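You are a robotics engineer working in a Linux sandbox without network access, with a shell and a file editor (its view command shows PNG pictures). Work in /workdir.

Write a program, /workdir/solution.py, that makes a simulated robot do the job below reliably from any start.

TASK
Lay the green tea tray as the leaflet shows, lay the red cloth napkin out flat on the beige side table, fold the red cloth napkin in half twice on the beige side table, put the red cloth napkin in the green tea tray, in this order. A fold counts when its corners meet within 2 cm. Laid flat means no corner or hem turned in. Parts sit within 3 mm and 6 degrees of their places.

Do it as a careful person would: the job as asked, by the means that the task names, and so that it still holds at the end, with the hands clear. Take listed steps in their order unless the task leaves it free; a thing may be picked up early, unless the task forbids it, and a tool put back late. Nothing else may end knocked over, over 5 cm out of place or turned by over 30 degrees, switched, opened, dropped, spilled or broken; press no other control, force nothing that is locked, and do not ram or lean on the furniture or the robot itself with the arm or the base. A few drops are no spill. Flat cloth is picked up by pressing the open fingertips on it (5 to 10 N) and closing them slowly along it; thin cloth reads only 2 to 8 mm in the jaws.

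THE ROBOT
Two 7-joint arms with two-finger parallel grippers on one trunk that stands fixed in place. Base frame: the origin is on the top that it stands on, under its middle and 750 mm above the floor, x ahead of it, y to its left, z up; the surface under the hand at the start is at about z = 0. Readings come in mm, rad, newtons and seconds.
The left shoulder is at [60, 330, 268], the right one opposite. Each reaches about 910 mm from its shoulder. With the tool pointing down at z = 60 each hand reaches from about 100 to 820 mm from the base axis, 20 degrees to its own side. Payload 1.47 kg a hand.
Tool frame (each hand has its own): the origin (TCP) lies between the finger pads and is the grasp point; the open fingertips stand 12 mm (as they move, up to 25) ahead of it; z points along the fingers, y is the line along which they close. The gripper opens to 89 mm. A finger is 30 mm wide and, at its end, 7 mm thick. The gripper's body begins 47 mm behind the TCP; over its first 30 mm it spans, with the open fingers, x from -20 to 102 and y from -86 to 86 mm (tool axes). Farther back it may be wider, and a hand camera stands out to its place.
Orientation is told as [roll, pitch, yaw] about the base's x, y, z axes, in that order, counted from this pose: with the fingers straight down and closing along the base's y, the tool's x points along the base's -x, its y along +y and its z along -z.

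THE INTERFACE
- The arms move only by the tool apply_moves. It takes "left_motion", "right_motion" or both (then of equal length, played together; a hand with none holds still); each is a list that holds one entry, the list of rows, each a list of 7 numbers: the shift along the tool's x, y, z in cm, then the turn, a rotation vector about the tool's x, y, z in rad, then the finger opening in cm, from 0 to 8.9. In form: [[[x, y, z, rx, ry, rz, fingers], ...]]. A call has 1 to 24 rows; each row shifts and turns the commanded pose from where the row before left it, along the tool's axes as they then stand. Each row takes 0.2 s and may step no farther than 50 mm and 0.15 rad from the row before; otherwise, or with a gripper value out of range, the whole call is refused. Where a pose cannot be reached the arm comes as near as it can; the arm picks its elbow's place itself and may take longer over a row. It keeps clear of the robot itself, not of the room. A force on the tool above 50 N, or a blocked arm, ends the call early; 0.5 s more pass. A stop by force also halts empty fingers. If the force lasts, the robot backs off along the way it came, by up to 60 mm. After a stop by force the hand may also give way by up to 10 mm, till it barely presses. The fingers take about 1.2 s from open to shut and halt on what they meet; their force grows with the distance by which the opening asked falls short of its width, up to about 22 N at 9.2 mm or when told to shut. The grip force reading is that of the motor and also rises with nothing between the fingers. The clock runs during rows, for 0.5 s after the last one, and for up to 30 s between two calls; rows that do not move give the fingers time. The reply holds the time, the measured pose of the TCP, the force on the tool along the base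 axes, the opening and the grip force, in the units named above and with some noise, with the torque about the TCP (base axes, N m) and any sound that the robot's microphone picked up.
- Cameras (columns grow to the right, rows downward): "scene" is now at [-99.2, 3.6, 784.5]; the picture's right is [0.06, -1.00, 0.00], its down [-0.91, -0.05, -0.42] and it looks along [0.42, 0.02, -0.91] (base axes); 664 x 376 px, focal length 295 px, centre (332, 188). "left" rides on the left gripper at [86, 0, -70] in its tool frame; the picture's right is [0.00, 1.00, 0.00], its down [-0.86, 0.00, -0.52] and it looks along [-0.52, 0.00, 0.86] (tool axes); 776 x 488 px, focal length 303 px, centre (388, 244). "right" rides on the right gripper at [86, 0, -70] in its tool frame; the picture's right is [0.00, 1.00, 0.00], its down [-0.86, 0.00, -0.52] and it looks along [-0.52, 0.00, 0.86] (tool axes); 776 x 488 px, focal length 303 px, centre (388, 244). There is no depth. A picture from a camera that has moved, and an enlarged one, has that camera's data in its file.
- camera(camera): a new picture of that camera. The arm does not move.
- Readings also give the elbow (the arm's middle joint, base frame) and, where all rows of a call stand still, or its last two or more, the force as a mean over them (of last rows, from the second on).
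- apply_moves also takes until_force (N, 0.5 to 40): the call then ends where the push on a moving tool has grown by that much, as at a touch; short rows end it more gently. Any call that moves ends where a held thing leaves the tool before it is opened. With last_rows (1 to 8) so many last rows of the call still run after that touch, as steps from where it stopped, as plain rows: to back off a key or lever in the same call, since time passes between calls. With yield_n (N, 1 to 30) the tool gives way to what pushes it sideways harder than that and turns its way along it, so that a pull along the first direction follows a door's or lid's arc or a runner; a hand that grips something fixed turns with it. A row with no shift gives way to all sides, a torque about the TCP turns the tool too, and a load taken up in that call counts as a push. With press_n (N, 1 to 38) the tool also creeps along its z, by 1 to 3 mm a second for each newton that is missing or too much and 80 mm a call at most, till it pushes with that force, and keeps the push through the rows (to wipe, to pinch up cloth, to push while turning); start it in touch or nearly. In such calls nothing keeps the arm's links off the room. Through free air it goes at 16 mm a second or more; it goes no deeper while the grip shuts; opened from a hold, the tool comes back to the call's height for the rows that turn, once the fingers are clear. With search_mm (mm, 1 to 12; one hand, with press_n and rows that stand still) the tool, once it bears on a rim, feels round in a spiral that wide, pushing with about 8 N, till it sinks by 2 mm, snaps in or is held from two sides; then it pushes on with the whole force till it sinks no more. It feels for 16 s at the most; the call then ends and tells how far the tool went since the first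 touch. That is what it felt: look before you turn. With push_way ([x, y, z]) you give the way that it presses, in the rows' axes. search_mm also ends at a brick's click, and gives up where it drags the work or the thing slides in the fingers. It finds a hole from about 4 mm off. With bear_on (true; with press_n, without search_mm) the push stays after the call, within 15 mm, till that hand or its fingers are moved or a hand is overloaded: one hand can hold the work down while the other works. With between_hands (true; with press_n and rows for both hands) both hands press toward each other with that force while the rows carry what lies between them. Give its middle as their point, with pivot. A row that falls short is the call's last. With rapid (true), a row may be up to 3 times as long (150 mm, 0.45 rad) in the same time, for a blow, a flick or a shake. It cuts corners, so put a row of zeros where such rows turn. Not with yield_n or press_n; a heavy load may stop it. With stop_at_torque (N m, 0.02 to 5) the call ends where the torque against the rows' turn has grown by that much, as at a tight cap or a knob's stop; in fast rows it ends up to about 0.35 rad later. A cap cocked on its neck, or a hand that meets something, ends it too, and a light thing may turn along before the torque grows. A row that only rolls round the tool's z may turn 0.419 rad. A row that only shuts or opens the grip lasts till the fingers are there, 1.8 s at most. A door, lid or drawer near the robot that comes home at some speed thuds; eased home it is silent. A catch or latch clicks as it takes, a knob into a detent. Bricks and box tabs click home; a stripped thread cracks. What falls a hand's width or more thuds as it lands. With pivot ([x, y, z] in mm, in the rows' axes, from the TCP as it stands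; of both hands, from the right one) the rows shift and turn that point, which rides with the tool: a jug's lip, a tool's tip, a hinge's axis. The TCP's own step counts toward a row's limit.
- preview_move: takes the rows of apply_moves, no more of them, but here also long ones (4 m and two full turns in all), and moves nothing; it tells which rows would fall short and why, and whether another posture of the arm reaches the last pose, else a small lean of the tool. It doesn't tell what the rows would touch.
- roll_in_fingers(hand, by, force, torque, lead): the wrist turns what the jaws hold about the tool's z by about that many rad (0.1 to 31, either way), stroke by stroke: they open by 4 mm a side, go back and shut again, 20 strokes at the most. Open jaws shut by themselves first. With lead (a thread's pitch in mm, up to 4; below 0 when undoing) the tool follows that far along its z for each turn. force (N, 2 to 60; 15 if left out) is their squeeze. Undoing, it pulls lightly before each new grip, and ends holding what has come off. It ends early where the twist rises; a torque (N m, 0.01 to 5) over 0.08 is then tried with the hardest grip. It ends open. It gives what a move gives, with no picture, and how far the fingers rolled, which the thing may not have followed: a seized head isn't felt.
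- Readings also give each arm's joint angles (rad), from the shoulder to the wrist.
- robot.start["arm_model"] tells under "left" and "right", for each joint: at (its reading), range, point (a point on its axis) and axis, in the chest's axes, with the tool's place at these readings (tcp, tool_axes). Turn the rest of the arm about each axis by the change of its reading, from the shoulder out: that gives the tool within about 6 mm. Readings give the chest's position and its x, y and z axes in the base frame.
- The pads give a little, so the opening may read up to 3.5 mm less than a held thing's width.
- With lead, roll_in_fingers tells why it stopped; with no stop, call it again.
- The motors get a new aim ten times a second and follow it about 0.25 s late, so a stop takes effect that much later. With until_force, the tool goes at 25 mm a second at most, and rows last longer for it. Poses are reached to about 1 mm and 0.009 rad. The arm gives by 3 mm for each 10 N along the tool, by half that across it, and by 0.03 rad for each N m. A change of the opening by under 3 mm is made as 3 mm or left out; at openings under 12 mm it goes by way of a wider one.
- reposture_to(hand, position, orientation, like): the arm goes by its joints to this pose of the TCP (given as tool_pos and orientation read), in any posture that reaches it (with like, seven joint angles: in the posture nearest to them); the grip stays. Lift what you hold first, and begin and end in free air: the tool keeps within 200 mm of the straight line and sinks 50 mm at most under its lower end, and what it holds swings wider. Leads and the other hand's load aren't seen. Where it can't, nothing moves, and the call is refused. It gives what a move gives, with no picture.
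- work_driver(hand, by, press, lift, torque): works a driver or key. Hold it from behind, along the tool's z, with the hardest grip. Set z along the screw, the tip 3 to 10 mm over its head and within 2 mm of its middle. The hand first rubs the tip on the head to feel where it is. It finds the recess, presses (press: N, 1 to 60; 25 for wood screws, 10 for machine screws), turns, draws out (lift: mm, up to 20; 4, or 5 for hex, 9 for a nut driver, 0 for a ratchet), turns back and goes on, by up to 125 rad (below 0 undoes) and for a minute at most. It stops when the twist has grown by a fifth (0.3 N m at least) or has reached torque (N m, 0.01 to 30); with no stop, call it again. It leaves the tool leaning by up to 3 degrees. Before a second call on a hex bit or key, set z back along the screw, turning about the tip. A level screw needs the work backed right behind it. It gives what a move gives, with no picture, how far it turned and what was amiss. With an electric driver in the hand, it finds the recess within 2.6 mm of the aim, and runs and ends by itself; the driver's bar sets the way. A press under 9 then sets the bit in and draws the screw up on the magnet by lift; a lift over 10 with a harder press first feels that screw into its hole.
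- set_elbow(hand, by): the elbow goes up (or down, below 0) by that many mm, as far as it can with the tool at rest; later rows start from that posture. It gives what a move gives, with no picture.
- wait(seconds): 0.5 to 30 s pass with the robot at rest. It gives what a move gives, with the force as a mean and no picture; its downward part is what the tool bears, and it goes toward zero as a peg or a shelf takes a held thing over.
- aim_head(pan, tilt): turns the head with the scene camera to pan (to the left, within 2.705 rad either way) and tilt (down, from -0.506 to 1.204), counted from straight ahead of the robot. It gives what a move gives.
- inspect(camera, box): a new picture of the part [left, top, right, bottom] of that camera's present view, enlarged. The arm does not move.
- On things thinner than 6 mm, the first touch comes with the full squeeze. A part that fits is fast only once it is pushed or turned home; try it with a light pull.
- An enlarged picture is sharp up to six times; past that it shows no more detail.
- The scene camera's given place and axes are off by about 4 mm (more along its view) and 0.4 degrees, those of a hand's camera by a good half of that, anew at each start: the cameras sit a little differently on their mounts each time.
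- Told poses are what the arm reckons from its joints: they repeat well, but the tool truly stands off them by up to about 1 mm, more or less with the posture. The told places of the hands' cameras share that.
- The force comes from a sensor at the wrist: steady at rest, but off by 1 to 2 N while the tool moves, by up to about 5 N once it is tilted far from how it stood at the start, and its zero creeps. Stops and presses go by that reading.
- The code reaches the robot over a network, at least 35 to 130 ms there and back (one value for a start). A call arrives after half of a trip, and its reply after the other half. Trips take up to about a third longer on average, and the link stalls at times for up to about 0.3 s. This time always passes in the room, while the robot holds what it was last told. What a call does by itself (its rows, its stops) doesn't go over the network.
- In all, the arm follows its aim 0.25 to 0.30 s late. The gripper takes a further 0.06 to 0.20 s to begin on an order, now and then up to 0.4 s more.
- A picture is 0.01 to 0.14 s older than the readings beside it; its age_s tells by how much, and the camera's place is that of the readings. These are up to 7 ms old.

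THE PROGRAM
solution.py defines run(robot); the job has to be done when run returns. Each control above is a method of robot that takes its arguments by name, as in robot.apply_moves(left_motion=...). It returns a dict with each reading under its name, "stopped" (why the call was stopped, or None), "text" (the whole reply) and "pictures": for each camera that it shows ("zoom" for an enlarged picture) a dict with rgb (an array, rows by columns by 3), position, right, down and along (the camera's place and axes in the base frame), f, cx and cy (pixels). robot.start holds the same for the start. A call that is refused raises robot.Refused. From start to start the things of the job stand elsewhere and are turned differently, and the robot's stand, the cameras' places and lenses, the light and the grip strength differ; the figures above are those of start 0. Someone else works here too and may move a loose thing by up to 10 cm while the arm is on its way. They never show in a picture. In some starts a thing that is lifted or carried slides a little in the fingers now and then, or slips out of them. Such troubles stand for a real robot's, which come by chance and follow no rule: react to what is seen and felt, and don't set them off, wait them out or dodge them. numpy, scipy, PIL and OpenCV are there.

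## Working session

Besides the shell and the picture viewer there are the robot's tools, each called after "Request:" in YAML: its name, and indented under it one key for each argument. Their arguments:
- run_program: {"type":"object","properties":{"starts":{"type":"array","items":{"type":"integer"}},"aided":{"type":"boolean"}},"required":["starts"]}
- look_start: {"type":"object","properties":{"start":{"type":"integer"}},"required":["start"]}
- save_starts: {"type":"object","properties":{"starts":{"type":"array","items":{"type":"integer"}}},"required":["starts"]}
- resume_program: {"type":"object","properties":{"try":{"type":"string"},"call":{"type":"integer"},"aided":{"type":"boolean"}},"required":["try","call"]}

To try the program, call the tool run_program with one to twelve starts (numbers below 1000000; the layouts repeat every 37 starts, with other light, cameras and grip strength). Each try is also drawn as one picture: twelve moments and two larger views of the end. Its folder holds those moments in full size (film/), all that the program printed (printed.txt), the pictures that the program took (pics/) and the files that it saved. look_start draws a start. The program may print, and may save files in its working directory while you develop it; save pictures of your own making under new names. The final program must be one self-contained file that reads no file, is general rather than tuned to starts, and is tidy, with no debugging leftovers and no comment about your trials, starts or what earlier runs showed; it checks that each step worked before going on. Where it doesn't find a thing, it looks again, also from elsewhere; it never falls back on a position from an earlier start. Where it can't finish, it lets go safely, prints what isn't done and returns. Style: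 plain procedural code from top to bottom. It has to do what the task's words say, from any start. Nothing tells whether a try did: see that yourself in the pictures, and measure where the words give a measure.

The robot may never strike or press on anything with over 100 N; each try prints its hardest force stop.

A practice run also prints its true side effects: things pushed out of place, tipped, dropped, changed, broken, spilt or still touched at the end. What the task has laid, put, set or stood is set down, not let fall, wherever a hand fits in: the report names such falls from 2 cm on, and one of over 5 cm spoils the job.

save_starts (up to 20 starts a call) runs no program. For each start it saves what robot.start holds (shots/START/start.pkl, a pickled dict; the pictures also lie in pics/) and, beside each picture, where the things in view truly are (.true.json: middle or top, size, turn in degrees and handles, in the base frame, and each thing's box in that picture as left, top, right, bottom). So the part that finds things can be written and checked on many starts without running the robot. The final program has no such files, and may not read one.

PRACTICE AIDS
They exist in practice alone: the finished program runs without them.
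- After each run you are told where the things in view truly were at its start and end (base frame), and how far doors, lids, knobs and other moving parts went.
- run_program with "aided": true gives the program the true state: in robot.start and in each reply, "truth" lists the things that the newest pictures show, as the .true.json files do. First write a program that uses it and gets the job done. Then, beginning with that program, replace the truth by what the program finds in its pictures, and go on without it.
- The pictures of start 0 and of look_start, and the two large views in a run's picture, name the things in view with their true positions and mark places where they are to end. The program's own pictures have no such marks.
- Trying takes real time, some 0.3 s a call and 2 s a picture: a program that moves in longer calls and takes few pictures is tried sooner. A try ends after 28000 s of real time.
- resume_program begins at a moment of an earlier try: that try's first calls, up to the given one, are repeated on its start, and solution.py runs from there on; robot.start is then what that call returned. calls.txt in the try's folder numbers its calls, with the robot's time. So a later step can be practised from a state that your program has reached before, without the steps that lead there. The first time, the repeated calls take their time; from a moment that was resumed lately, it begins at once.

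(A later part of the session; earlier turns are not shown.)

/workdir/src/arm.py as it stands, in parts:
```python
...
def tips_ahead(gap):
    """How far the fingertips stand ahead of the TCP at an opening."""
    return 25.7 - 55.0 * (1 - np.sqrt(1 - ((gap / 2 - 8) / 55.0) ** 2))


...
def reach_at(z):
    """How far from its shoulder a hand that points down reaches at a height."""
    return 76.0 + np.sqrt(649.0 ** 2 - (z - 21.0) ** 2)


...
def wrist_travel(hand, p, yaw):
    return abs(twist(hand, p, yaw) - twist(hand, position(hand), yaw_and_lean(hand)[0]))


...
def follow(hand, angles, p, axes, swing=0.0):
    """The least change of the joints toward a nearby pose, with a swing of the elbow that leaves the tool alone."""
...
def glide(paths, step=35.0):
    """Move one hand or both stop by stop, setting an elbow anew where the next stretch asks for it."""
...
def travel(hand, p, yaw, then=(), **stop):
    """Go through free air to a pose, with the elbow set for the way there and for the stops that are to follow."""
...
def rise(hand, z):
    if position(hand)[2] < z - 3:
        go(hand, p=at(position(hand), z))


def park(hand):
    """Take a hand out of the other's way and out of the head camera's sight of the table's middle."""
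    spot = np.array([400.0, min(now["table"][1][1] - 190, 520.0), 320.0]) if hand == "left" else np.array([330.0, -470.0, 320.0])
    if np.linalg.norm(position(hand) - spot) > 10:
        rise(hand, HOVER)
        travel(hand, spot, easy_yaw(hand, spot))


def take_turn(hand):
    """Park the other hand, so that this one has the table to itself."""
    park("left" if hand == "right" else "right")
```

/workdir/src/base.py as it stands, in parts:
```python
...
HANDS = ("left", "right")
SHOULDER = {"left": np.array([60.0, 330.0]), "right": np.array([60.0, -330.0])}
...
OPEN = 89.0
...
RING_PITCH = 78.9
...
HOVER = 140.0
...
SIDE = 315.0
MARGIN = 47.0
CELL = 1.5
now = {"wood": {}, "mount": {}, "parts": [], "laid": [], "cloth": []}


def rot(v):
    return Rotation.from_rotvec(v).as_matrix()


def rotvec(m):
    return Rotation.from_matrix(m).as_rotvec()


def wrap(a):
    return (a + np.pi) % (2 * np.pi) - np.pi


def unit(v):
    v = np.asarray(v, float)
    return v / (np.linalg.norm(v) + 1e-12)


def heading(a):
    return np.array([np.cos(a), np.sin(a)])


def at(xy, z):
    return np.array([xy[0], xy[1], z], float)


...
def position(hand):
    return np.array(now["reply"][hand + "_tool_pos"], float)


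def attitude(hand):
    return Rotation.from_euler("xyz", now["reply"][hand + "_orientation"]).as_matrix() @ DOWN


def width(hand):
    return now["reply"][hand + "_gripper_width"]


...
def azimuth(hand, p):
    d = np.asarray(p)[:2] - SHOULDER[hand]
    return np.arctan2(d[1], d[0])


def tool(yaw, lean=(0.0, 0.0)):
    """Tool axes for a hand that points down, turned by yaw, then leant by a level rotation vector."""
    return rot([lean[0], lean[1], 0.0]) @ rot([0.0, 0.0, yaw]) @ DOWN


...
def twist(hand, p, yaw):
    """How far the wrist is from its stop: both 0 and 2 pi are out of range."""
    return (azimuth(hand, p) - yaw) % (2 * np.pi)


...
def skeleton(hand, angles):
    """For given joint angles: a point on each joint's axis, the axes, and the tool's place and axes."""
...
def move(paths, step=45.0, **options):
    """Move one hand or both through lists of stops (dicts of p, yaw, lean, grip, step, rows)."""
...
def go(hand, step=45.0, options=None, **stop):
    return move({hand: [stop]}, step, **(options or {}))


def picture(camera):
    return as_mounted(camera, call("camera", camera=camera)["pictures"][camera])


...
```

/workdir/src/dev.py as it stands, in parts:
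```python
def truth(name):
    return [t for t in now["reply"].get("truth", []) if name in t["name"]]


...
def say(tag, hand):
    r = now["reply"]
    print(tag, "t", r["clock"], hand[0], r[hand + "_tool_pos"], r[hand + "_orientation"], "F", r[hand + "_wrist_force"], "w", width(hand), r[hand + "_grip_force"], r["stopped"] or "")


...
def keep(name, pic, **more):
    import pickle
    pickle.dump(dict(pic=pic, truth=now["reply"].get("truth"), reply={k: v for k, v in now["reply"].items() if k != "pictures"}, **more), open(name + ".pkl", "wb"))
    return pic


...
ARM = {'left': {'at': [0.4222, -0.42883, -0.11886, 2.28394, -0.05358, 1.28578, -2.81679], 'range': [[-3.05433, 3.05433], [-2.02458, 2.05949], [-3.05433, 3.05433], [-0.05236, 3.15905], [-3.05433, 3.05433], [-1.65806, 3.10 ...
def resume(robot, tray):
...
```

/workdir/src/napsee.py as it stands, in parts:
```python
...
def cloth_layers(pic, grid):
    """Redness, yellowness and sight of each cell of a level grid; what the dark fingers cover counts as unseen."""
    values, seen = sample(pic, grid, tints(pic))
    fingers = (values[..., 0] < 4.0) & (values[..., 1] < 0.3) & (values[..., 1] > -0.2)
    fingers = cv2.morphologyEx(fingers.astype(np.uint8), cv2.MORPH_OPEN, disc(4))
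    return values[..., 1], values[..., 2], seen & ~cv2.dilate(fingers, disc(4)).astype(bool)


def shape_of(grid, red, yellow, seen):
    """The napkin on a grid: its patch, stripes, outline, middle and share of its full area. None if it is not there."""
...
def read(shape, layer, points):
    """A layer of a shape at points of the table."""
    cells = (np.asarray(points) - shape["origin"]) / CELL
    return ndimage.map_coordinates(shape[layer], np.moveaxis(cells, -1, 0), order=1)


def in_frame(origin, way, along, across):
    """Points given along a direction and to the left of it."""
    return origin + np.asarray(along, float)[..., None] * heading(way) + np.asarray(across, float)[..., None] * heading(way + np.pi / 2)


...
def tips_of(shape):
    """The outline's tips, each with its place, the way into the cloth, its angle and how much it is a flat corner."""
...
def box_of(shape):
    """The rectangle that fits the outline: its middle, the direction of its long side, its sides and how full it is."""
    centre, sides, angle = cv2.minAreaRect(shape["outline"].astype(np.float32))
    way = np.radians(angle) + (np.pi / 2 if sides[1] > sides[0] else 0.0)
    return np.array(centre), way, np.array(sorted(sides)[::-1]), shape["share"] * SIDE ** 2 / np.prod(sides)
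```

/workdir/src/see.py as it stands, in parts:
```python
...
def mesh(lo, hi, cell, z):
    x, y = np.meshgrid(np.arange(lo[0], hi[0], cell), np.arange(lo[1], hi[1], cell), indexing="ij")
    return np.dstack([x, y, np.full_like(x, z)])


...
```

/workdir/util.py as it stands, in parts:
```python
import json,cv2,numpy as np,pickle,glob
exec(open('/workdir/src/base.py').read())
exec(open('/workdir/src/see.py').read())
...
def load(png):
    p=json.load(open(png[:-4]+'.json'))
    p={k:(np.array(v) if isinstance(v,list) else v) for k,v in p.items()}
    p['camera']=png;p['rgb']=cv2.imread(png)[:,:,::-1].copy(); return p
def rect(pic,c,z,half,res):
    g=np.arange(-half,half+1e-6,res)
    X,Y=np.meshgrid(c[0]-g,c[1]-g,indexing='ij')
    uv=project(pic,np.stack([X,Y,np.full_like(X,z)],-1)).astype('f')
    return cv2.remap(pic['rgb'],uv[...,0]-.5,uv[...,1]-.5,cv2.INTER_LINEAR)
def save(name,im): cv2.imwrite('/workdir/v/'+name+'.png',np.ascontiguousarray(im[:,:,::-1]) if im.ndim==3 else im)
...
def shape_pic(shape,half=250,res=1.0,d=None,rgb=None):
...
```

View /workdir/v/a.png

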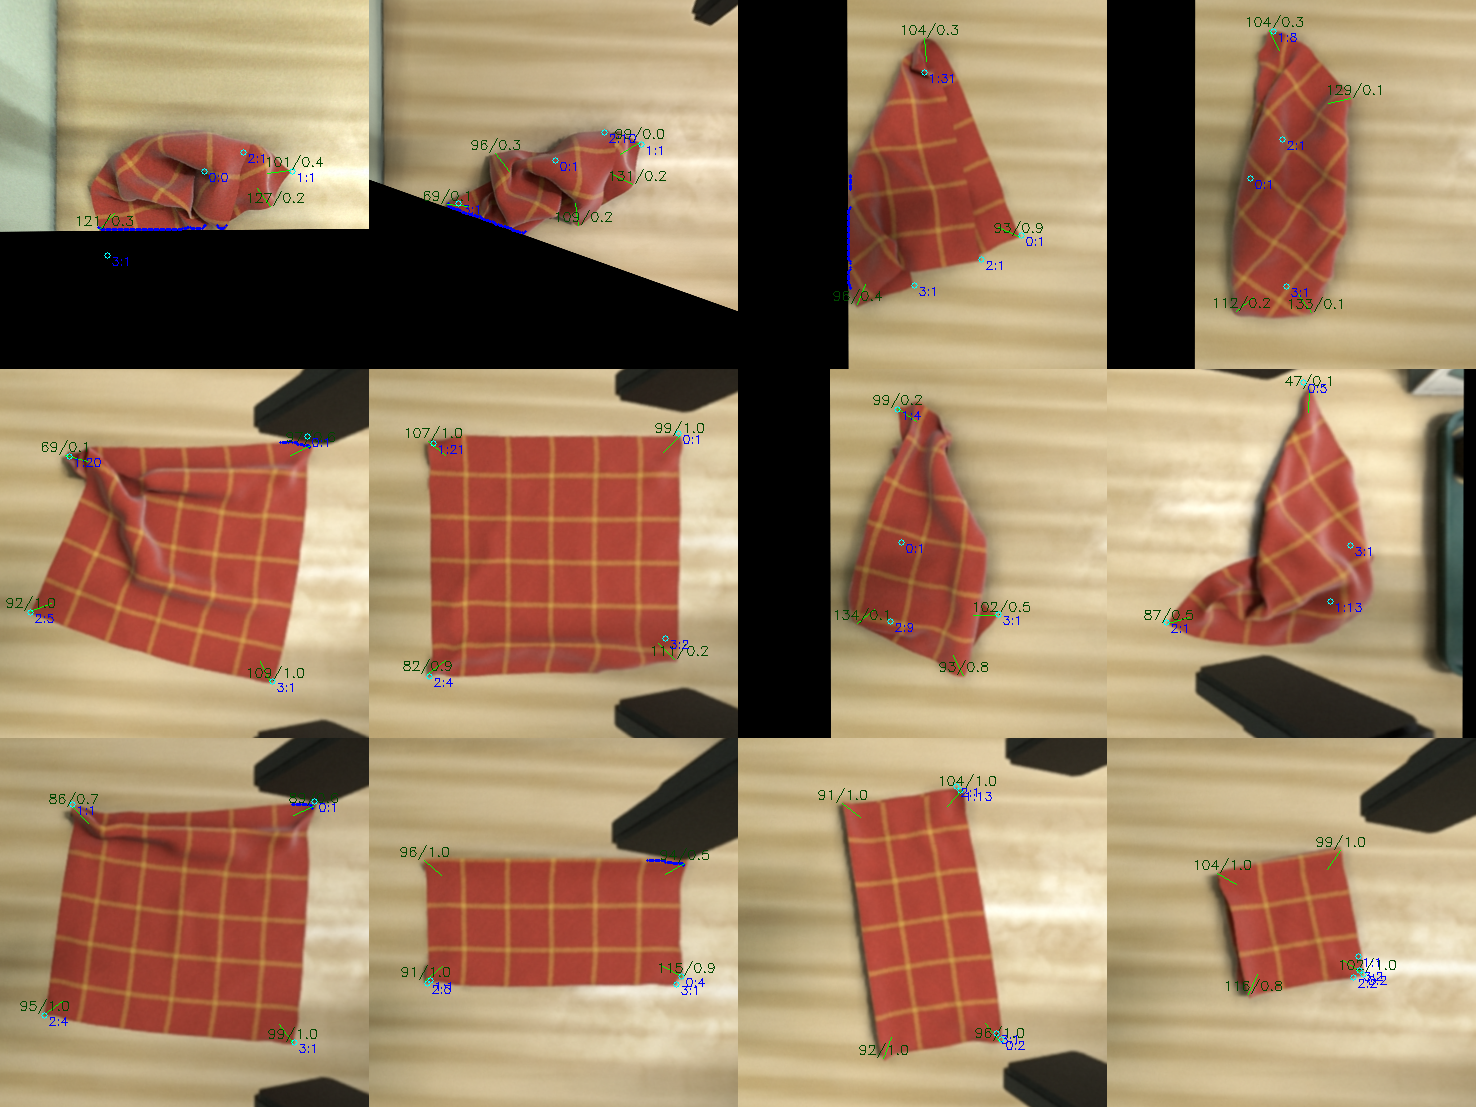

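```bash
cd /workdir && cat > kin2.py <<'E'
from util import *
import re
exec(open('src/arm.py').read())
exec(re.search(r'^ARM = .*$',open('src/dev.py').read(),re.M).group(0))
now.update(arm=ARM,chest=np.array([0,0,268.]))
def balls(hand, angles, gap=40.0):
    points, pivots, tcp, axes = skeleton(hand, angles)
    wrist = tcp - 262 * axes[:, 2]
    bend = points[5] - 270 * pivots[4] * np.sign((points[5] - points[3]) @ pivots[4])
    limbs = [(points[1], points[3], 55), (points[3], bend, 55), (bend, points[5], 48), (points[5], wrist, 52), (wrist, tcp - 170 * axes[:, 2], 42)]
    rows = [(*p, r) for a, b, r in limbs for p in np.linspace(a, b, int(np.linalg.norm(b - a) / 30) + 2)]
    parts = [(0, y, z, 39) for y in (-26, 0, 26) for z in (-105, -140)] + [(86, 0, -78, 26), (60, 0, -125, 16), (-50, 0, -125, 27)]
    parts += [(0, s * (gap / 2 + y), z, r) for s in (-1, 1) for y, z, r in ((22, -55, 22), (10, -25, 18), (0, 10, 16))]
    return np.array(rows + [(*(tcp + axes @ p[:3]), p[3]) for p in parts])
def lean_to(way, angle): return angle * np.array([-way[1], way[0]])
def ik(hand,tip,yaw,lean):
    side=1 if hand=='right' else -1
    az=azimuth(hand,tip); tw=twist(hand,tip,yaw)
    q=np.array([side*az,-0.2,0,1.7,0,1.6,side*(tw-np.pi)])
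    _,_,p0,a0=skeleton(hand,q); A=tool(yaw,lean); p=np.array(tip)-24*A[:,2]
    for t in list(np.linspace(0,1,12))+[1]*3:
        q=follow(hand,q,p0+(p-p0)*t,rot(rotvec(A@a0.T)*t)@a0)
    return q,np.linalg.norm(skeleton(hand,q)[2]-p)
def gap_between(ql,qr,gl=2,gr=2):
    a,b=balls('left',ql,gl),balls('right',qr,gr)
    d=np.linalg.norm(a[:,None,:3]-b[None,:,:3],axis=-1)-a[:,None,3]-b[None,:,3]
    i,j=np.unravel_index(d.argmin(),d.shape); return d.min(),a[i,2]
E
cat > t11.py <<'E'
exec(open('kin2.py').read())
def test(name,cfg):
    print(name)
    for c in ((300,-100),(300,50),(300,200),(400,-50),(400,100),(400,250),(480,50),(480,200)):
        out=[]
        for way in (-np.pi/2-0.3,-np.pi/2,-np.pi/2+0.3):
            n=heading(way); u=heading(way+np.pi/2); q={}
            for h,(off,lean) in cfg.items():
                q[h],e=ik(h,at(np.array(c)+off*u,5),way+np.pi/2+(np.pi if off>0 else 0),lean_to(n,lean))
            g,z=gap_between(q['left'],q['right'],56,2); out.append(f'{g:5.0f}@{z:3.0f}')
        print('  ',c,*out)
test('right near lean .5, left far 0',{'right':(-62,0.5),'left':(62,0)})
test('right near .25, left far -.25',{'right':(-62,0.25),'left':(62,-0.25)})
test('left near -.5, right far 0',{'left':(-62,-0.5),'right':(62,0)})
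test('left near -.25, right far .25',{'left':(-62,-0.25),'right':(62,0.25)})
for lr in ((0.25,-0.25),(0,-0.5)):
    ql,_=ik('left',(430,135,5),-np.pi/2,(0,lr[0])); qr,_=ik('right',(430,11,5),np.pi/2,(0,lr[1])); print('tested',gap_between(ql,qr,56,2))
E
python3 t11.py
```

```text
right near lean .5, left far 0
   (300, -100)    21@154    21@154    21@154
   (300, 50)    19@154    21@154    21@154
   (300, 200)    21@154    21@154    21@154
   (400, -50)    21@154    21@154    21@154
   (400, 100)    21@154    21@154    21@154
   (400, 250)    21@154    21@154    21@154
   (480, 50)    21@154    21@154    21@154
   (480, 200)    21@154    21@154    21@154
right near .25, left far -.25
   (300, -100)    21@149    21@149    21@149
   (300, 50)    21@149    21@149    21@149
   (300, 200)    14@276    21@149    21@149
   (400, -50)    21@149    21@149    21@149
   (400, 100)    21@149    21@149    21@149
   (400, 250)     8@301    19@274    21@149
   (480, 50)    21@149    21@149    21@149
   (480, 200)    14@319    21@149    21@149
left near -.5, right far 0
   (300, -100)    21@136    21@136    21@131
   (300, 50)    21@136    23@132    21@136
   (300, 200)    21@136    21@136    21@136
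   (400, -50)    21@136    21@136    21@136
   (400, 100)    21@136    21@136    21@136
   (400, 250)    21@136    21@136    21@136
   (480, 50)    21@136    21@136    21@136
   (480, 200)    21@136    21@136    20@131
left near -.25, right far .25
   (300, -100)    21@149    21@149    21@149
   (300, 50)    21@149    21@149    21@137
   (300, 200)    21@149    21@149    21@149
   (400, -50)    21@149    21@149    21@149
   (400, 100)    21@149    21@149    21@149
   (400, 250)    21@149    21@149    21@149
   (480, 50)    21@149    21@149    21@149
   (480, 200)    21@149    21@149    21@149
tested (np.float64(20.85170620624669), np.float64(149.36867657762545))
tested (np.float64(20.85170620618196), np.float64(154.00070562036922))
```

```bash
cd /workdir && mv lib.py lib_old.py && cp src/cloth.py src/cloth_old.txt && python3 - <<'E'
s=open('/workdir/src/base.py').read()
s=s.replace('CELL = 1.5\n','''CELL = 1.5
TIP = 24.0
PRESS = 7.0
# Ways of laying hanging cloth down: the distance before the end and the height of the fingertips.
HANG = ((470, 440), (430, 400), (130, 100), (35, 25), (0, 8))
SPREAD = ((380, 315), (305, 268), (190, 178), (95, 78), (38, 25), (0, 7))
DIAGONAL = ((280, 250), (220, 195), (95, 78), (38, 25), (0, 7))
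FOLD = ((260, 178), (215, 148), (130, 110), (50, 45), (20, 22), (0, 20))
''')
open('/workdir/src/base.py','w').write(s)
E
cat > src/cloth.py <<'E'

# ---------------------------------------------------------------- handling cloth

def slack(hand, xy, z=30.0):
    """How far points are inside the space where a hand that points down may work at any yaw."""
    x, y = np.moveaxis(np.asarray(xy, float), -1, 0)
    (far, left), (row_x, row_y) = now["table"][1], now["row"][:2]
    own, other = (np.hypot(x - 60, y - 330 * s) for s in ((1, -1) if hand == "left" else (-1, 1)))
    leaflet = np.hypot(np.maximum(row_x + 90 - x, 0), np.maximum(y - row_y - 280, 0))
    beaker = np.hypot(x - row_x, y - row_y - RING_PITCH)
    return np.min([reach_at(z) - 12 - own, own - 215, other - 185, far - 120 - x, left - 115 - y, leaflet - 110, beaker - 145, y - row_y - 180, x - 170], 0)


def both_fit(left, right):
    """Whether the hands can work at these points, each clear of the other and of its arm."""
    def off_arm(p, hand, q):
        return np.linalg.norm(np.linspace(SHOULDER[hand], q, 30) - p, axis=1).min()

    return min(slack("left", left), slack("right", right), np.linalg.norm(left - right) - 225, off_arm(left, "right", right) - 170, off_arm(right, "left", left) - 170) > 0


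def work_spot():
    return np.array([390.0, np.clip(now["row"][1] + 470, 40.0, 190.0)])


def find_lane(sides, half, path, wish, swing, size, goal, weights=(0.03, 0.03)):
    """Where to lay hanging cloth of a size down: the end of the way, its direction, and the path shortened to fit."""
    ends = mesh((180, now["row"][1] + 180), now["table"][1] - 110, 12.0, 0.0)[..., :2].reshape(-1, 2)
    best = (-np.inf,)
    for way in wish + np.linspace(-swing, swing, 2 * int(swing / 0.15) + 1):
        rims = [in_frame(ends, way, -back, side * size[1] / 2) for back in (0, size[0]) for side in (-1, 1)]
        lies = np.min([np.maximum(slack("left", p), slack("right", p)) for p in rims], 0)
        merit = 0.25 * np.minimum(lies, 25) - abs(in_frame(ends, way, -size[0] / 2, 0.0) - goal) @ weights - 5 * abs(way - wish) / max(swing, 0.7)
        for scale in (1.0, 0.92, 0.84, 0.76):
            free = np.min([slack(h, in_frame(ends, way, -back * scale, side * half), z + TIP) for h, side in sides.items() for back, z in path], 0)
            total = merit + 2 * np.minimum(free, 4) + 50 * scale
            if total.max() > best[0]:
                best = total.max(), ends[total.argmax()], way, [(back * scale, z) for back, z in path], free[total.argmax()], lies[total.argmax()]
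    note("lane", best[1], best[2], best[3][0], "free", best[4], "lies", best[5])
    return best[1:4]


def lean_to(way, angle):
    """The lean that takes the wrist toward a direction."""
    return angle * heading(way + np.pi / 2)


def fingertips(hand):
    return position(hand) + TIP * attitude(hand)[:, 2]


def held_at(tips, lean):
    return {"p": tips - TIP * tool(0.0, lean)[:, 2], "lean": lean}


def unwrapped(hand, p, yaw):
    return azimuth(hand, p) - twist(hand, p, yaw)


def either_way(hand, p, yaw, turn, later):
    """Of a yaw at p and its opposite, the one that leaves the wrist most room for a turn and the points that follow."""
    def spare(y):
        first = twist(hand, p, y)
        return min(3 * (np.pi - abs(first - np.pi)) - 0.7, 0.9, *(np.pi - abs(azimuth(hand, q) - y - turn - np.pi) for q in later))

    return max((unwrapped(hand, p, yaw + k * np.pi) for k in (0, 1)), key=lambda y: spare(y) - 0.02 * wrist_travel(hand, p, y))


def bear(holds, frames, step=25.0):
    """Carry cloth through frames (middle, direction, half the hands' distance, height of the fingertips).

    holds gives each hand's side of the direction, its yaw against it and its lean along it. Returns whether all still hold.
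    """
    paths = {hand: [] for hand in holds}
    for middle, way, half, z in frames:
        for hand, (side, yaw, lean) in holds.items():
            tips = at(in_frame(middle, way, 0.0, side * half), z)
            yaw = np.clip(way + yaw, azimuth(hand, tips) - 2 * np.pi + 0.4, azimuth(hand, tips) - 0.4)
            paths[hand].append({**held_at(tips, lean_to(way, lean)), "yaw": yaw})
    return glide(paths, step) and all(width(h) > 1.2 for h in holds)


def lifting(middle, way, half, lane, new_half):
    """Frames that lift cloth from where it is held to the start of a lane."""
    end, new_way, path = lane
    first, last = np.r_[middle, way, half, min(path[0][1], 150)], np.r_[end - path[0][0] * heading(new_way), new_way, new_half, path[0][1]]
    steps = np.linspace(first, last, 2 + int(abs(new_way - way) / 0.5))
    return [(s[:2], *s[2:]) for s in steps]


def landing(lane, half):
    end, way, path = lane
    return [(end - back * heading(way), way, half, z) for back, z in path[1:]]


def pinch(spots, top=4.0):
    """Press the open fingertips on the cloth and close them along it. spots gives each hand's point and opening."""
    move({h: [{"p": at(xy, position(h)[2]), "grip": gap}, {"p": at(xy, top + tips_ahead(gap) + 12), "step": 25}] for h, (xy, gap) in spots.items()})
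    for hand, (xy, gap) in spots.items():
        go(hand, p=at(xy, tips_ahead(gap) - 6), step=3, options={"until_force": 3.0})
    move({h: [{"rows": 3}] for h in spots}, press_n=PRESS)
    move({h: [{"grip": 14.0, "rows": int(gap / 6)}] for h, (_, gap) in spots.items()}, press_n=PRESS)
    weak = list(spots)
    for _ in range(3):
        move({h: [{"grip": 6.0}] for h in weak}, press_n=PRESS)
        move({h: [{"grip": 0.0}] for h in weak})
        weak = [h for h in weak if now["reply"][h + "_grip_force"] < 15]
        if not weak:
            break
    move({h: [{"p": position(h) + [0, 0, 8], "step": 8}] for h in spots})
    note("pinch", {h: (width(h), now["reply"][h + "_grip_force"], gap) for h, (_, gap) in spots.items()})


def grasp(spots, top=4.0):
    """Pinch cloth up, again and wider where the fingers come up empty. Returns whether all hands hold it."""
    for _ in range(3):
        pinch(spots, top)
        spots = {h: (xy, gap + 8) for h, (xy, gap) in spots.items() if width(h) < 1.4}
        if not spots:
            return True
    return False


def stretch(most):
    """Draw the hands apart until the cloth between them is taut; returns how far apart they then are."""
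    left, right = position("left"), position("right")
    more = unit(left - right) * (most - np.linalg.norm(left - right)) / 2
    move({"left": [{"p": left + more}], "right": [{"p": right - more}]}, 5.0, until_force=2.5)
    return np.linalg.norm(position("left") - position("right"))


def leave(hands, way, gap=22.0, ahead=25.0):
    """Open the fingers and go off the cloth, ahead and up."""
    move({h: [{"grip": gap, "rows": 2}] for h in hands})
    move({h: [{"p": position(h) + at(ahead * heading(way), 25), "step": 12}, {"p": position(h) + at(ahead * heading(way), 95)}] for h in hands})


def give_up_hold(hands):
    """Lower what the hands still hold to the table and let it go."""
    note("GIVE UP", [width(h) for h in hands])
    glide({h: [{"p": at(position(h), min(position(h)[2], 60.0))}] for h in hands}, 25.0)
    leave(hands, 0.0, 40.0, 0.0)


def hover(hand, xy, yaw, gap):
    """Go above a point of the napkin and look at it from there."""
    rise(hand, 110.0)
    travel(hand, at(xy, 120.0), yaw, then=[{"p": at(xy, 27.0)}], grip=gap)
    grid = mesh(xy - 130, xy + 130, CELL, 2.0)
    return shape_of(grid, *cloth_layers(keep(tag("hover_" + hand[0]), picture(hand)), grid))


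def make_way(spots):
    """Before both hands go to their points: take the right one out of the left one's way."""
    here = position("right")[:2]
    if np.linalg.norm(np.linspace(position("left")[:2], spots["left"], 20) - here, axis=1).min() < 260:
        park("right")


def view_napkin():
    """The napkin's shape from above, in as many views as it takes to see all of it."""
    (_, right), (far, left) = now["table"]
    grid = mesh((-20, max(right, now["row"][1] - 130)), (far - 12, left - 12), CELL, 2.0)
    searches = [(250, left - 220), work_spot(), (500, left - 220), (330, now["row"][1] + 230)]
    layers, aim, looks = np.zeros((3,) + grid.shape[:2]), now["napkin"], 0
    take_turn("left")
    while True:
        spot = np.array([max(aim[0], 340.0), min(aim[1], left - 170)]) - SHOULDER["left"]
        spot = at(SHOULDER["left"] + unit(spot) * min(np.linalg.norm(spot), 540.0), 410.0)
        rise("left", HOVER)
        travel("left", spot, azimuth("left", spot) + np.pi, lean=lean_to(azimuth("left", spot), -0.2), grip=OPEN)
        pic = picture("left")
        seen = np.array(cloth_layers(pic, grid))
        layers = np.where(seen[2] > 0, seen, layers)
        shape = shape_of(grid, layers[0], layers[1], layers[2] > 0)
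        if shape is None and not searches:
            raise RuntimeError("the napkin was not found")
        looks += shape is not None
        if shape is not None and (shape["hidden"].mean() < 0.01 or looks == 3):
            now["napkin"] = shape["middle"]
            saw(pic, shape)
            return shape
        aim = searches.pop(0) if shape is None else shape["middle"] + 90 * unit(shape["outline"][shape["hidden"]].mean(0) - shape["middle"])


# ---------------------------------------------------------------- laying the napkin flat

def worth(tip):
    """How likely a tip is one of the napkin's corners."""
    return max(tip["square"], 0.55 if tip["angle"] < 1.92 else 0.25)


def pinch_point(tip):
    return tip["p"] + np.clip(24 / np.tan(tip["angle"] / 2 - 0.07), 27, 45) * heading(tip["way"])


def same_tip(shape, tip):
    """A tip as a closer view shows it, or None if the napkin no longer lies so."""
    if shape is None:
        return None
    near = [t for t in tips_of(shape) if np.linalg.norm(t["p"] - tip["p"]) < 18]
    return near[0] if near else (tip if read(shape, "patch", [pinch_point(tip)])[0] > 0.5 and np.linalg.norm(shape["outline"] - tip["p"], axis=1).min() < 15 else None)


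def hang_by(tip):
    """Lift the napkin by one tip until it hangs free, and draw it out along the table."""
    p = pinch_point(tip)
    hand = "left" if slack("left", p) > min(slack("right", p), 0) else "right"
    lane = find_lane({hand: 0}, 0.0, HANG, -np.pi / 2 if hand == "left" else np.pi / 2, 1.5, (420, 120), work_spot())
    end, way, path = lane
    turn = wrap(way + np.pi - tip["way"])
    yaw = either_way(hand, p, tip["way"], turn, [end - path[0][0] * heading(way), end])
    take_turn(hand)
    tip = same_tip(hover(hand, p, yaw, 42.0), tip)
    if tip is None:
        return
    p, holds = pinch_point(tip), {hand: (0, yaw + turn - way, 0.0)}
    if grasp({hand: (p, 42.0)}, 25.0) and bear(holds, lifting(p, way - turn, 0.0, lane, 0.0), 35.0) and bear(holds, landing(lane, 0.0)):
        leave([hand], way, 40.0, 0.0)
        now["napkin"] = end - 190 * heading(way)
    else:
        give_up_hold([hand])


def spread_by(shape, tips):
    """Lift the napkin by two tips, draw it taut between them and lay it down with its body trailing."""
    spots = {h: pinch_point(tips[h]) for h in HANDS}
    line = np.arctan2(*(spots["left"] - spots["right"])[::-1])
    side = 1 if (spots["left"] - shape["middle"]) @ heading(line - np.pi / 2) > 0 else -1
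    sides, way, wish = {"left": side, "right": -side}, line - side * np.pi / 2, (1 - side) * np.pi / 2
    lane = find_lane(sides, 142.0, SPREAD, wish, 0.6, (SIDE, SIDE), work_spot())
    holds = {}
    make_way(spots)
    for hand in HANDS:
        inward = np.pi + sides[hand] * np.pi / 4
        turn = wrap(way + inward - tips[hand]["way"]) + lane[1] - way
        later = [in_frame(lane[0], lane[1], -back, sides[hand] * 142.0) for back in (0, lane[2][0][0])]
        yaw = either_way(hand, spots[hand], tips[hand]["way"], turn, later)
        holds[hand] = sides[hand], yaw + turn - lane[1], 0.0
        tip = same_tip(hover(hand, spots[hand], yaw, 42.0), tips[hand])
        if tip is None:
            return
        spots[hand] = pinch_point(tip)
    middle, half = (spots["left"] + spots["right"]) / 2, np.linalg.norm(spots["left"] - spots["right"]) / 2
    way += wrap(np.arctan2(*(spots["left"] - spots["right"])[::-1]) - line)
    if not (grasp({h: (spots[h], 42.0) for h in HANDS}, 20.0) and bear(holds, lifting(middle, way, half - 2, lane, max(min(half - 8, 130), 112)), 35.0)):
        return give_up_hold(HANDS)
    half = stretch(330.0) / 2 - 4
    film("taut")
    frames = landing(lane, half)
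    if half > 157:
        lane = find_lane(sides, 200.0, DIAGONAL, lane[1], 0.45, (230, 300), work_spot())
        bear(holds, [(lane[0] - lane[2][0][0] * heading(lane[1]), lane[1], half, lane[2][0][1])])
        half = stretch(420.0) / 2 - 4
        frames = landing(lane, half)
    note("taut", 2 * half + 8)
    if not bear(holds, frames):
        return give_up_hold(HANDS)
    film("laid")
    leave(HANDS, lane[1], 40.0, 0.0)
    now["napkin"] = lane[0] - 135 * heading(lane[1])


def unfold(shape):
    """One step toward a flat napkin: spread it by the two likeliest corners, or else hang it by one."""
    tips, best = tips_of(shape), (1.25, None)
    for a in tips:
        for b in tips:
            distance = np.linalg.norm(a["p"] - b["p"])
            value = worth(a) + worth(b) + (0.7 if 265 < distance < 335 else 0.2 if distance > 375 else 0.0) + 0.1 * unit(a["p"] - b["p"])[1]
            if value > best[0] and a["p"][1] > b["p"][1] and both_fit(pinch_point(a), pinch_point(b)):
                best = value, {"left": a, "right": b}
    if best[1]:
        note("SPREAD", best[0], [t["p"] for t in best[1].values()])
        return spread_by(shape, best[1])
    inner = [{"p": p, "way": np.arctan2(*(shape["middle"] - p)[::-1]), "angle": np.pi, "square": 0.0} for p in shape["outline"][::12]]
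    reachable = [t for t in tips + inner if max(slack(h, pinch_point(t)) for h in HANDS) > 0]
    if not reachable:
        raise RuntimeError("the napkin lies out of reach")
    tip = max(reachable, key=lambda t: worth(t) - 0.2 * t["angle"] + np.linalg.norm(t["p"] - shape["middle"]) / 400)
    note("HANG", tip["p"], worth(tip))
    hang_by(tip)


def lies_flat(shape):
    corners = [t for t in tips_of(shape) if t["square"] > 0.75]
    return len(corners) == 4 and shape["share"] > 0.93


def lay_flat():
    for _ in range(12):
        shape = view_napkin()
        if lies_flat(shape):
            return shape
        unfold(shape)
    raise RuntimeError("the napkin could not be laid flat")
E
cat > lib.py <<'E'

def tag(name):
    return "%04d_%s" % (now["reply"]["clock"], name)


def state(name):
    t = truth("napkin")
    if t:
        t = t[0]
        c = np.array(t["own_corners"])
        d = lambda i, j: int(np.linalg.norm(c[i] - c[j]))
        note("  ==", name, "open", t["lies_open"], "top", t["top_z"], c.astype(int).tolist(), "sides", [d(0, 1), d(1, 2), d(2, 3), d(3, 0)], "diag", [d(0, 2), d(1, 3)])


def saw(pic, shape):
    keep(tag("view"), pic, shape={**shape, "patch": shape["patch"].astype(bool), "stripes": shape["stripes"].astype(np.float16)})
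    state("view")
    note("  saw", round(shape["share"], 3), box_of(shape)[2], [(t["p"].astype(int).tolist(), int(np.degrees(t["angle"])), round(float(t["square"]), 1)) for t in tips_of(shape)])


def film(name):
    keep(tag(name), picture("scene"))
    state(name)
E
cat > build.sh <<'E'
#!/bin/bash
cd /workdir; cat src/base.py src/see.py src/napsee.py src/arm.py src/tray.py src/cloth.py $(ls src/fold.py 2>/dev/null) src/dev.py lib.py ${1:-exp.py} > solution.py; python3 -m py_compile solution.py
E
cat > t12.py <<'E'
exec(open('kin2.py').read())
exec(open('src/cloth.py').read())
import time
def note(*a): print('   ',*[np.round(x,2) if not isinstance(x,str) else x for x in a])
for tx in (322,372):
  for ty in (-434,-284,-184):
    now["table"] = np.array([tx - 415.0, ty - 260]), np.array([tx + 365.0, ty + 920]); now["row"] = np.array([tx + 107.5, ty, 0.0])
    print(tx,ty,work_spot()); t=time.time()
    find_lane({'left':0},0.0,HANG,-np.pi/2,1.5,(420,120),work_spot())
    find_lane({'right':0},0.0,HANG,np.pi/2,1.5,(420,120),work_spot())
    for s in (1,-1):
        find_lane({'left':s,'right':-s},142.0,SPREAD,(1-s)*np.pi/2,0.6,(SIDE,SIDE),work_spot())
        find_lane({'left':s,'right':-s},200.0,DIAGONAL,(1-s)*np.pi/2,0.45,(230,300),work_spot())
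    find_lane({'left':1,'right':-1},146.0,FOLD,0.0,0.3,(157,SIDE),work_spot())
    find_lane({'left':1,'right':-1},62.0,FOLD,-np.pi/2,0.3,(157,157),np.array([tx+107.5-140,ty+300]),(0.15,0.01))
    print(time.time()-t)
E
python3 t12.py
```

```text
322 -434 [390.  40.]
    lane [ 324. -158.] -1.87 [470. 440.] free 77.48 lies 28.18
    lane [444. 238.] 1.27 [470. 440.] free 27.28 lies 32.3
    lane [552. 106.] 0.0 [288.8 315. ] free 4.12 lies -7.5
    lane [540. 166.] -0.0 [257.6 250. ] free 5.0 lies 27.0
    lane [264. 106.] 3.14 [288.8 315. ] free 4.86 lies -12.0
    lane [276. 166.] 3.14 [280. 250.] free 3.98 lies 31.45
    lane [540. 142.] 0.0 [260. 178.] free 8.97 lies 27.0
    lane [ 288. -182.] -1.57 [260. 178.] free 7.4 lies 25.37
0.5865921974182129
322 -284 [390. 186.]
    lane [324. -20.] -1.87 [470. 440.] free 68.05 lies 28.18
    lane [324. 328.] 1.42 [432.4 440. ] free 3.92 lies 7.75
    lane [528. 280.] -0.15 [319.2 315. ] free 6.84 lies 15.46
    lane [504. 316.] -0.0 [280. 250.] free 5.0 lies 38.56
    lane [228. 304.] 2.99 [288.8 315. ] free 5.41 lies -4.74
    lane [264. 316.] 3.14 [280. 250.] free 3.5 lies 30.18
    lane [504. 304.] 0.0 [260. 178.] free 4.67 lies 41.3
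    lane [288. -44.] -1.57 [260. 178.] free 16.38 lies 27.98
0.5037283897399902
322 -184 [390. 190.]
    lane [252.  56.] -2.17 [470. 440.] free 49.62 lies 26.12
    lane [480. 236.] 0.67 [357.2 440. ] free 8.1 lies -68.08
    lane [504. 356.] 0.0 [288.8 315. ] free 8.76 lies -6.33
    lane [504. 416.] -0.0 [280. 250.] free 5.0 lies 38.37
    lane [252. 308.] 2.54 [288.8 315. ] free -10.77 lies -39.56
    lane [264. 332.] 2.69 [235.2 250. ] free 4.22 lies 3.65
    lane [480. 368.] 0.0 [260. 178.] free 8.04 lies 11.12
    lane [276.  44.] -1.72 [260. 178.] free 9.55 lies 11.93
0.554497241973877
372 -434 [390.  40.]
    lane [ 372. -170.] -1.57 [470. 440.] free 69.05 lies 27.5
    lane [372. 250.] 1.57 [470. 440.] free 27.65 lies 27.5
    lane [564. 118.] 0.3 [349.6 315. ] free 5.62 lies 6.46
    lane [504.  70.] -0.3 [280. 250.] free 7.4 lies 26.29
    lane [228.  10.] 3.44 [349.6 315. ] free 4.83 lies -3.38
    lane [240.  70.] 2.84 [280. 250.] free 9.45 lies 25.67
    lane [456.  -2.] -0.15 [260. 178.] free 4.03 lies 27.04
    lane [ 336. -194.] -1.57 [260. 178.] free 35.54 lies 28.72
0.5883727073669434
372 -284 [390. 186.]
    lane [360. -20.] -1.72 [470. 440.] free 75.32 lies 40.17
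    lane [324. 328.] 1.42 [432.4 440. ] free 3.92 lies 7.75
    lane [564. 280.] -0.15 [349.6 315. ] free 9.64 lies 21.51
    lane [504. 292.] -0.0 [280. 250.] free 6.22 lies 26.54
    lane [240. 328.] 2.84 [319.2 315. ] free 9.95 lies 6.04
    lane [264. 244.] 2.69 [280. 250.] free 7.01 lies 28.76
    lane [480. 160.] -0.3 [260. 178.] free 4.7 lies 26.72
    lane [336. -44.] -1.57 [260. 178.] free 35.54 lies 28.72
0.5941023826599121
372 -184 [390. 190.]
    lane [360.  68.] -1.72 [470. 440.] free 65.34 lies 29.82
    lane [516. 212.] 0.52 [394.8 440. ] free 3.54 lies -48.17
    lane [504. 344.] 0.0 [288.8 315. ] free 5.05 lies -0.4
    lane [468. 356.] -0.0 [280. 250.] free 7.91 lies 31.93
    lane [240. 308.] 2.69 [288.8 315. ] free 5.89 lies -8.54
    lane [240. 320.] 2.84 [280. 250.] free 9.45 lies 19.71
    lane [468. 212.] -0.3 [260. 178.] free 6.47 lies 31.45
    lane [336.  56.] -1.57 [260. 178.] free 6.73 lies 28.72
0.602055549621582
```

```bash
cd /workdir && python3 - <<'E'
s=open('src/cloth.py').read()
s=s.replace("own - 215, other - 185, far - 120 - x, left - 115 - y, leaflet - 110, beaker - 145, y - row_y - 180, x - 170]","own - 219 + 0.12 * z, other - 187 + 0.06 * z, far - 120 - x, left - 115 - y, leaflet - 110, beaker - 145, y - row_y - 180, x - 165]")
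s=s.replace("for scale in (1.0, 0.92, 0.84, 0.76):","for scale in (1.0, 0.94, 0.88, 0.82, 0.76):").replace("2 * np.minimum(free, 4) + 50 * scale","2 * np.minimum(free, 2) + 110 * scale").replace("- 110, 12.0, 0.0)","- 110, 10.0, 0.0)")
open('src/cloth.py','w').write(s)
s=open('src/base.py').read()
s=s.replace("SPREAD = ((380, 315), (305, 268), (190, 178), (95, 78), (38, 25), (0, 7))","SPREAD = ((370, 308), (325, 274), (190, 148), (60, 26), (0, 7))").replace("DIAGONAL = ((280, 250), (220, 195), (95, 78), (38, 25), (0, 7))","DIAGONAL = ((280, 245), (235, 205), (140, 110), (50, 26), (0, 7))")
open('src/base.py','w').write(s)
E
python3 t12.py | awk 'NR%10==1||NR%10==4||NR%10==6||NR%10==8'
cat > exp.py <<'E'
def rub(hand, p, way, length, press=4.0, gap=0.0):
    yaw = either_way(hand, p, way, 0.0, [p])
    take_turn(hand)
    rise(hand, 80)
    travel(hand, at(p, 80), yaw, then=[{"p": at(p, 27)}], grip=gap)
    go(hand, p=at(p, tips_ahead(gap) + 16), step=25)
    go(hand, p=at(p, tips_ahead(gap) - 6), step=3, options={"until_force": 3.0})
    go(hand, rows=2, options={"press_n": press})
    go(hand, p=position(hand) + at(length * heading(way), 0), step=5, options={"press_n": press})
    say("rubbed", hand)
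    go(hand, p=position(hand) + [0, 0, 60], step=20)
    film("rub")


def run(robot):
    resume(robot, (372, -434))
    now["napkin"] = np.array([435.0, 80.0])
    shape = view_napkin()
    tips = sorted(tips_of(shape), key=lambda t: -t["p"][0])[:2]
    mid = (tips[0]["p"] + tips[1]["p"]) / 2
    rub("right", mid - [22, 0], 0.0, 22)
    shape = view_napkin()
    for t in sorted(tips_of(shape), key=lambda t: -t["p"][0])[:2]:
        rub("left" if t["p"][1] > 80 else "right", t["p"] + 36 * heading(t["way"]), t["way"] + np.pi, 22, gap=26.0)
    shape = view_napkin()
E
./build.sh
cat > views.py <<'E'
from util import *
import sys,os
# views.py cols res dirs_or_files... : all napkin views of a run
cols,res=int(sys.argv[1]),float(sys.argv[2]); half=float(os.environ.get('HALF',230))
pats=sys.argv[3:] or [max(glob.glob('runs/*'),key=os.path.getmtime)]
ims=[]
for p in pats:
  for q in sorted(glob.glob(p)):
    for f in sorted(glob.glob(q+'/*_view.pkl')) if os.path.isdir(q) else [q]:
        d=pickle.load(open(f,'rb')); sh=d['shape']; sh={**sh,'patch':sh['patch'].astype('f'),'stripes':sh['stripes'].astype('f')}
        t=[t for t in d['truth'] or [] if 'napkin' in t['name']]; t=t[0] if t else None
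        im=shape_pic(sh,half,res,t,rect(d['pic'],sh['middle'],2,half,res))
        cv2.putText(im,f"{f.split('_start')[-1][:-9]} {sh['share']:.2f}"+(f"/{t['lies_open']}" if t else ''),(3,12),0,.42,(160,0,160),1); ims.append(im)
save('a',grid(ims,cols))
E
```

```text
322 -434 [390.  40.]
    lane [560. 126.] 0.0 [325.6 308. ] free 5.93 lies 5.55
    lane [210.   6.] 3.44 [325.6 308. ] free -1.14 lies -7.38
    lane [460.  86.] -0.3 [260. 178.] free 1.96 lies 28.79
322 -284 [390. 186.]
    lane [550. 326.] 0.0 [370. 308.] free 2.78 lies 17.0
    lane [230. 296.] 2.99 [303.4 308. ] free 3.55 lies -12.79
    lane [490. 286.] 0.0 [260. 178.] free 3.49 lies 25.74
322 -184 [390. 190.]
    lane [510. 356.] 0.0 [325.6 308. ] free 3.01 lies -7.06
    lane [220. 296.] 2.69 [281.2 308. ] free -6.77 lies -25.63
    lane [480. 386.] 0.0 [260. 178.] free 4.57 lies 28.26
372 -434 [390.  40.]
    lane [600. 126.] 0.0 [370. 308.] free 1.79 lies 12.5
    lane [210.   6.] 3.44 [370. 308.] free 1.85 lies -6.67
    lane [460.  26.] -0.15 [260. 178.] free 9.51 lies 25.23
372 -284 [390. 186.]
    lane [580. 296.] 0.0 [370. 308.] free 2.53 lies 23.93
    lane [240. 336.] 2.84 [325.6 308. ] free 4.24 lies 11.47
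    lane [460. 166.] -0.3 [260. 178.] free 3.47 lies 47.26
372 -184 [390. 190.]
    lane [520. 346.] 0.0 [347.8 308. ] free 1.64 lies -5.09
    lane [210. 296.] 2.84 [303.4 308. ] free 1.61 lies -4.89
    lane [460. 206.] -0.3 [260. 178.] free 3.47 lies 28.68
```

Request:
resume_program:
  try: "022_start2"
  call: 392
  aided: true

```text
start 2: the program ran to its end; ended at 706 s after 35 calls; force stops 0; side effects: none; picture: runs/061_start2/film.png
truly, at the start (base frame, mm): wooden cup holder middle [394.0, 416.0, 8.0], turned -95.0 degrees; white tea beaker middle [663.0, 183.0, 38.0], turned -81.0 degrees; wooden cup holder middle [434.0, 253.0, 8.0], turned -144.0 degrees; white tea beaker middle [650.0, 344.0, 38.0], turned 70.0 degrees; brass sugar pot middle [401.0, 145.0, 24.0], turned -94.0 degrees; sugar pot lid middle [567.0, 171.0, 15.0], turned -111.0 degrees; red cloth napkin middle [244.0, 211.0, 25.0], its own corners [[282.0, 228.0, 1.0], [317.0, 132.0, 1.0], [291.0, 229.0, 40.0], [139.0, 255.0, 2.0]], 19% lying open; beige side table top [347.0, -104.0, 0.0], turned -90.0 degrees; tea tray top [372.0, -434.0, 4.0], turned -90.0 degrees; green tea tray middle [372.0, -434.0, 10.0], turned -90.0 degrees
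truly, at the end (base frame, mm): wooden cup holder middle [479.0, -356.0, 12.0], turned -35.0 degrees; white tea beaker middle [481.0, -513.0, 47.0], turned 13.0 degrees; wooden cup holder middle [480.0, -513.0, 12.0], turned -64.0 degrees; white tea beaker middle [480.0, -355.0, 47.0], turned 142.0 degrees; brass sugar pot middle [480.0, -434.0, 28.0], turned 172.0 degrees; sugar pot lid middle [480.0, -434.0, 60.0], turned 156.0 degrees; red cloth napkin middle [470.0, 80.0, 2.0], its own corners [[616.0, -85.0, 1.0], [611.0, 219.0, 1.0], [334.0, 250.0, 4.0], [305.0, -62.0, 1.0]], 92% lying open; beige side table top [347.0, -104.0, 0.0], turned -90.0 degrees; tea tray top [373.0, -434.0, 4.0], turned -90.0 degrees; green tea tray middle [373.0, -434.0, 10.0], turned -90.0 degrees; tea tray leaflet middle [649.0, -489.0, 133.0], turned -91.0 degrees
rubbed t 663.1 r [569.2, 66.4, 25.9] [0.002, 0.003, -3.136] F [-1.0, 0.2, 3.9] w 0.0 18.4 
rubbed t 685.6 r [577.1, -73.4, 26.4] [-0.002, 0.002, 2.325] F [-0.7, 0.8, 3.8] w 27.0 0.3 
rubbed t 700.6 l [559.6, 205.0, 26.7] [0.002, 0.004, -2.529] F [-1.0, -0.6, 3.8] w 25.8 0.1
```

```bash
cd /workdir && cat runs/061_start2/log.txt | cut -c1-230; HALF=200 python3 views.py 3 0.9
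```

```text
649   == view open 0.87 top 26.0 [[576, -88, 1], [572, 214, 1], [308, 249, 4], [274, -63, 1]] sides [302, 266, 313, 303] diag [430, 406]
649   saw 0.85 [314.08 298.41] [([569, 214], 83, 0.6), ([572, -85], 84, 0.8), ([311, 248], 99, 1.0), ([275, -59], 101, 1.0)]
649 elbow left 16.71 21.95 [436.3  79.7 410. ] [ 0.3  -0.24  0.24  1.82  0.07  1.36 -0.06] [ 0.15 -0.25  0.36  1.82  0.11  1.36 -0.09]
664   == rub open 0.88 top 25.0 [[589, -86, 1], [571, 217, 1], [311, 245, 5], [283, -62, 1]] sides [303, 261, 308, 306] diag [432, 400]
673   == view open 0.88 top 25.0 [[589, -86, 1], [571, 217, 1], [311, 245, 5], [283, -62, 1]] sides [303, 261, 308, 306] diag [432, 400]
673   saw 0.86 [308.94 303.16] [([585, -84], 87, 0.8), ([570, 214], 91, 1.0), ([314, 244], 96, 1.0), ([283, -58], 99, 1.0)]
687   == rub open 0.89 top 27.0 [[606, -99, 1], [576, 210, 1], [317, 233, 4], [296, -77, 1]] sides [310, 260, 310, 310] diag [440, 400]
703   == rub open 0.92 top 25.0 [[616, -85, 1], [611, 219, 1], [334, 250, 4], [305, -62, 1]] sides [304, 278, 313, 311] diag [437, 415]
706   == view open 0.92 top 25.0 [[616, -85, 1], [611, 219, 1], [334, 250, 4], [305, -62, 1]] sides [304, 278, 313, 311] diag [437, 415]
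706   saw 0.9 [314.27 308.02] [([337, 250], 93, 1.0), ([612, -85], 93, 0.9), ([305, -58], 99, 1.0), ([605, 226], 101, 0.3)]
```

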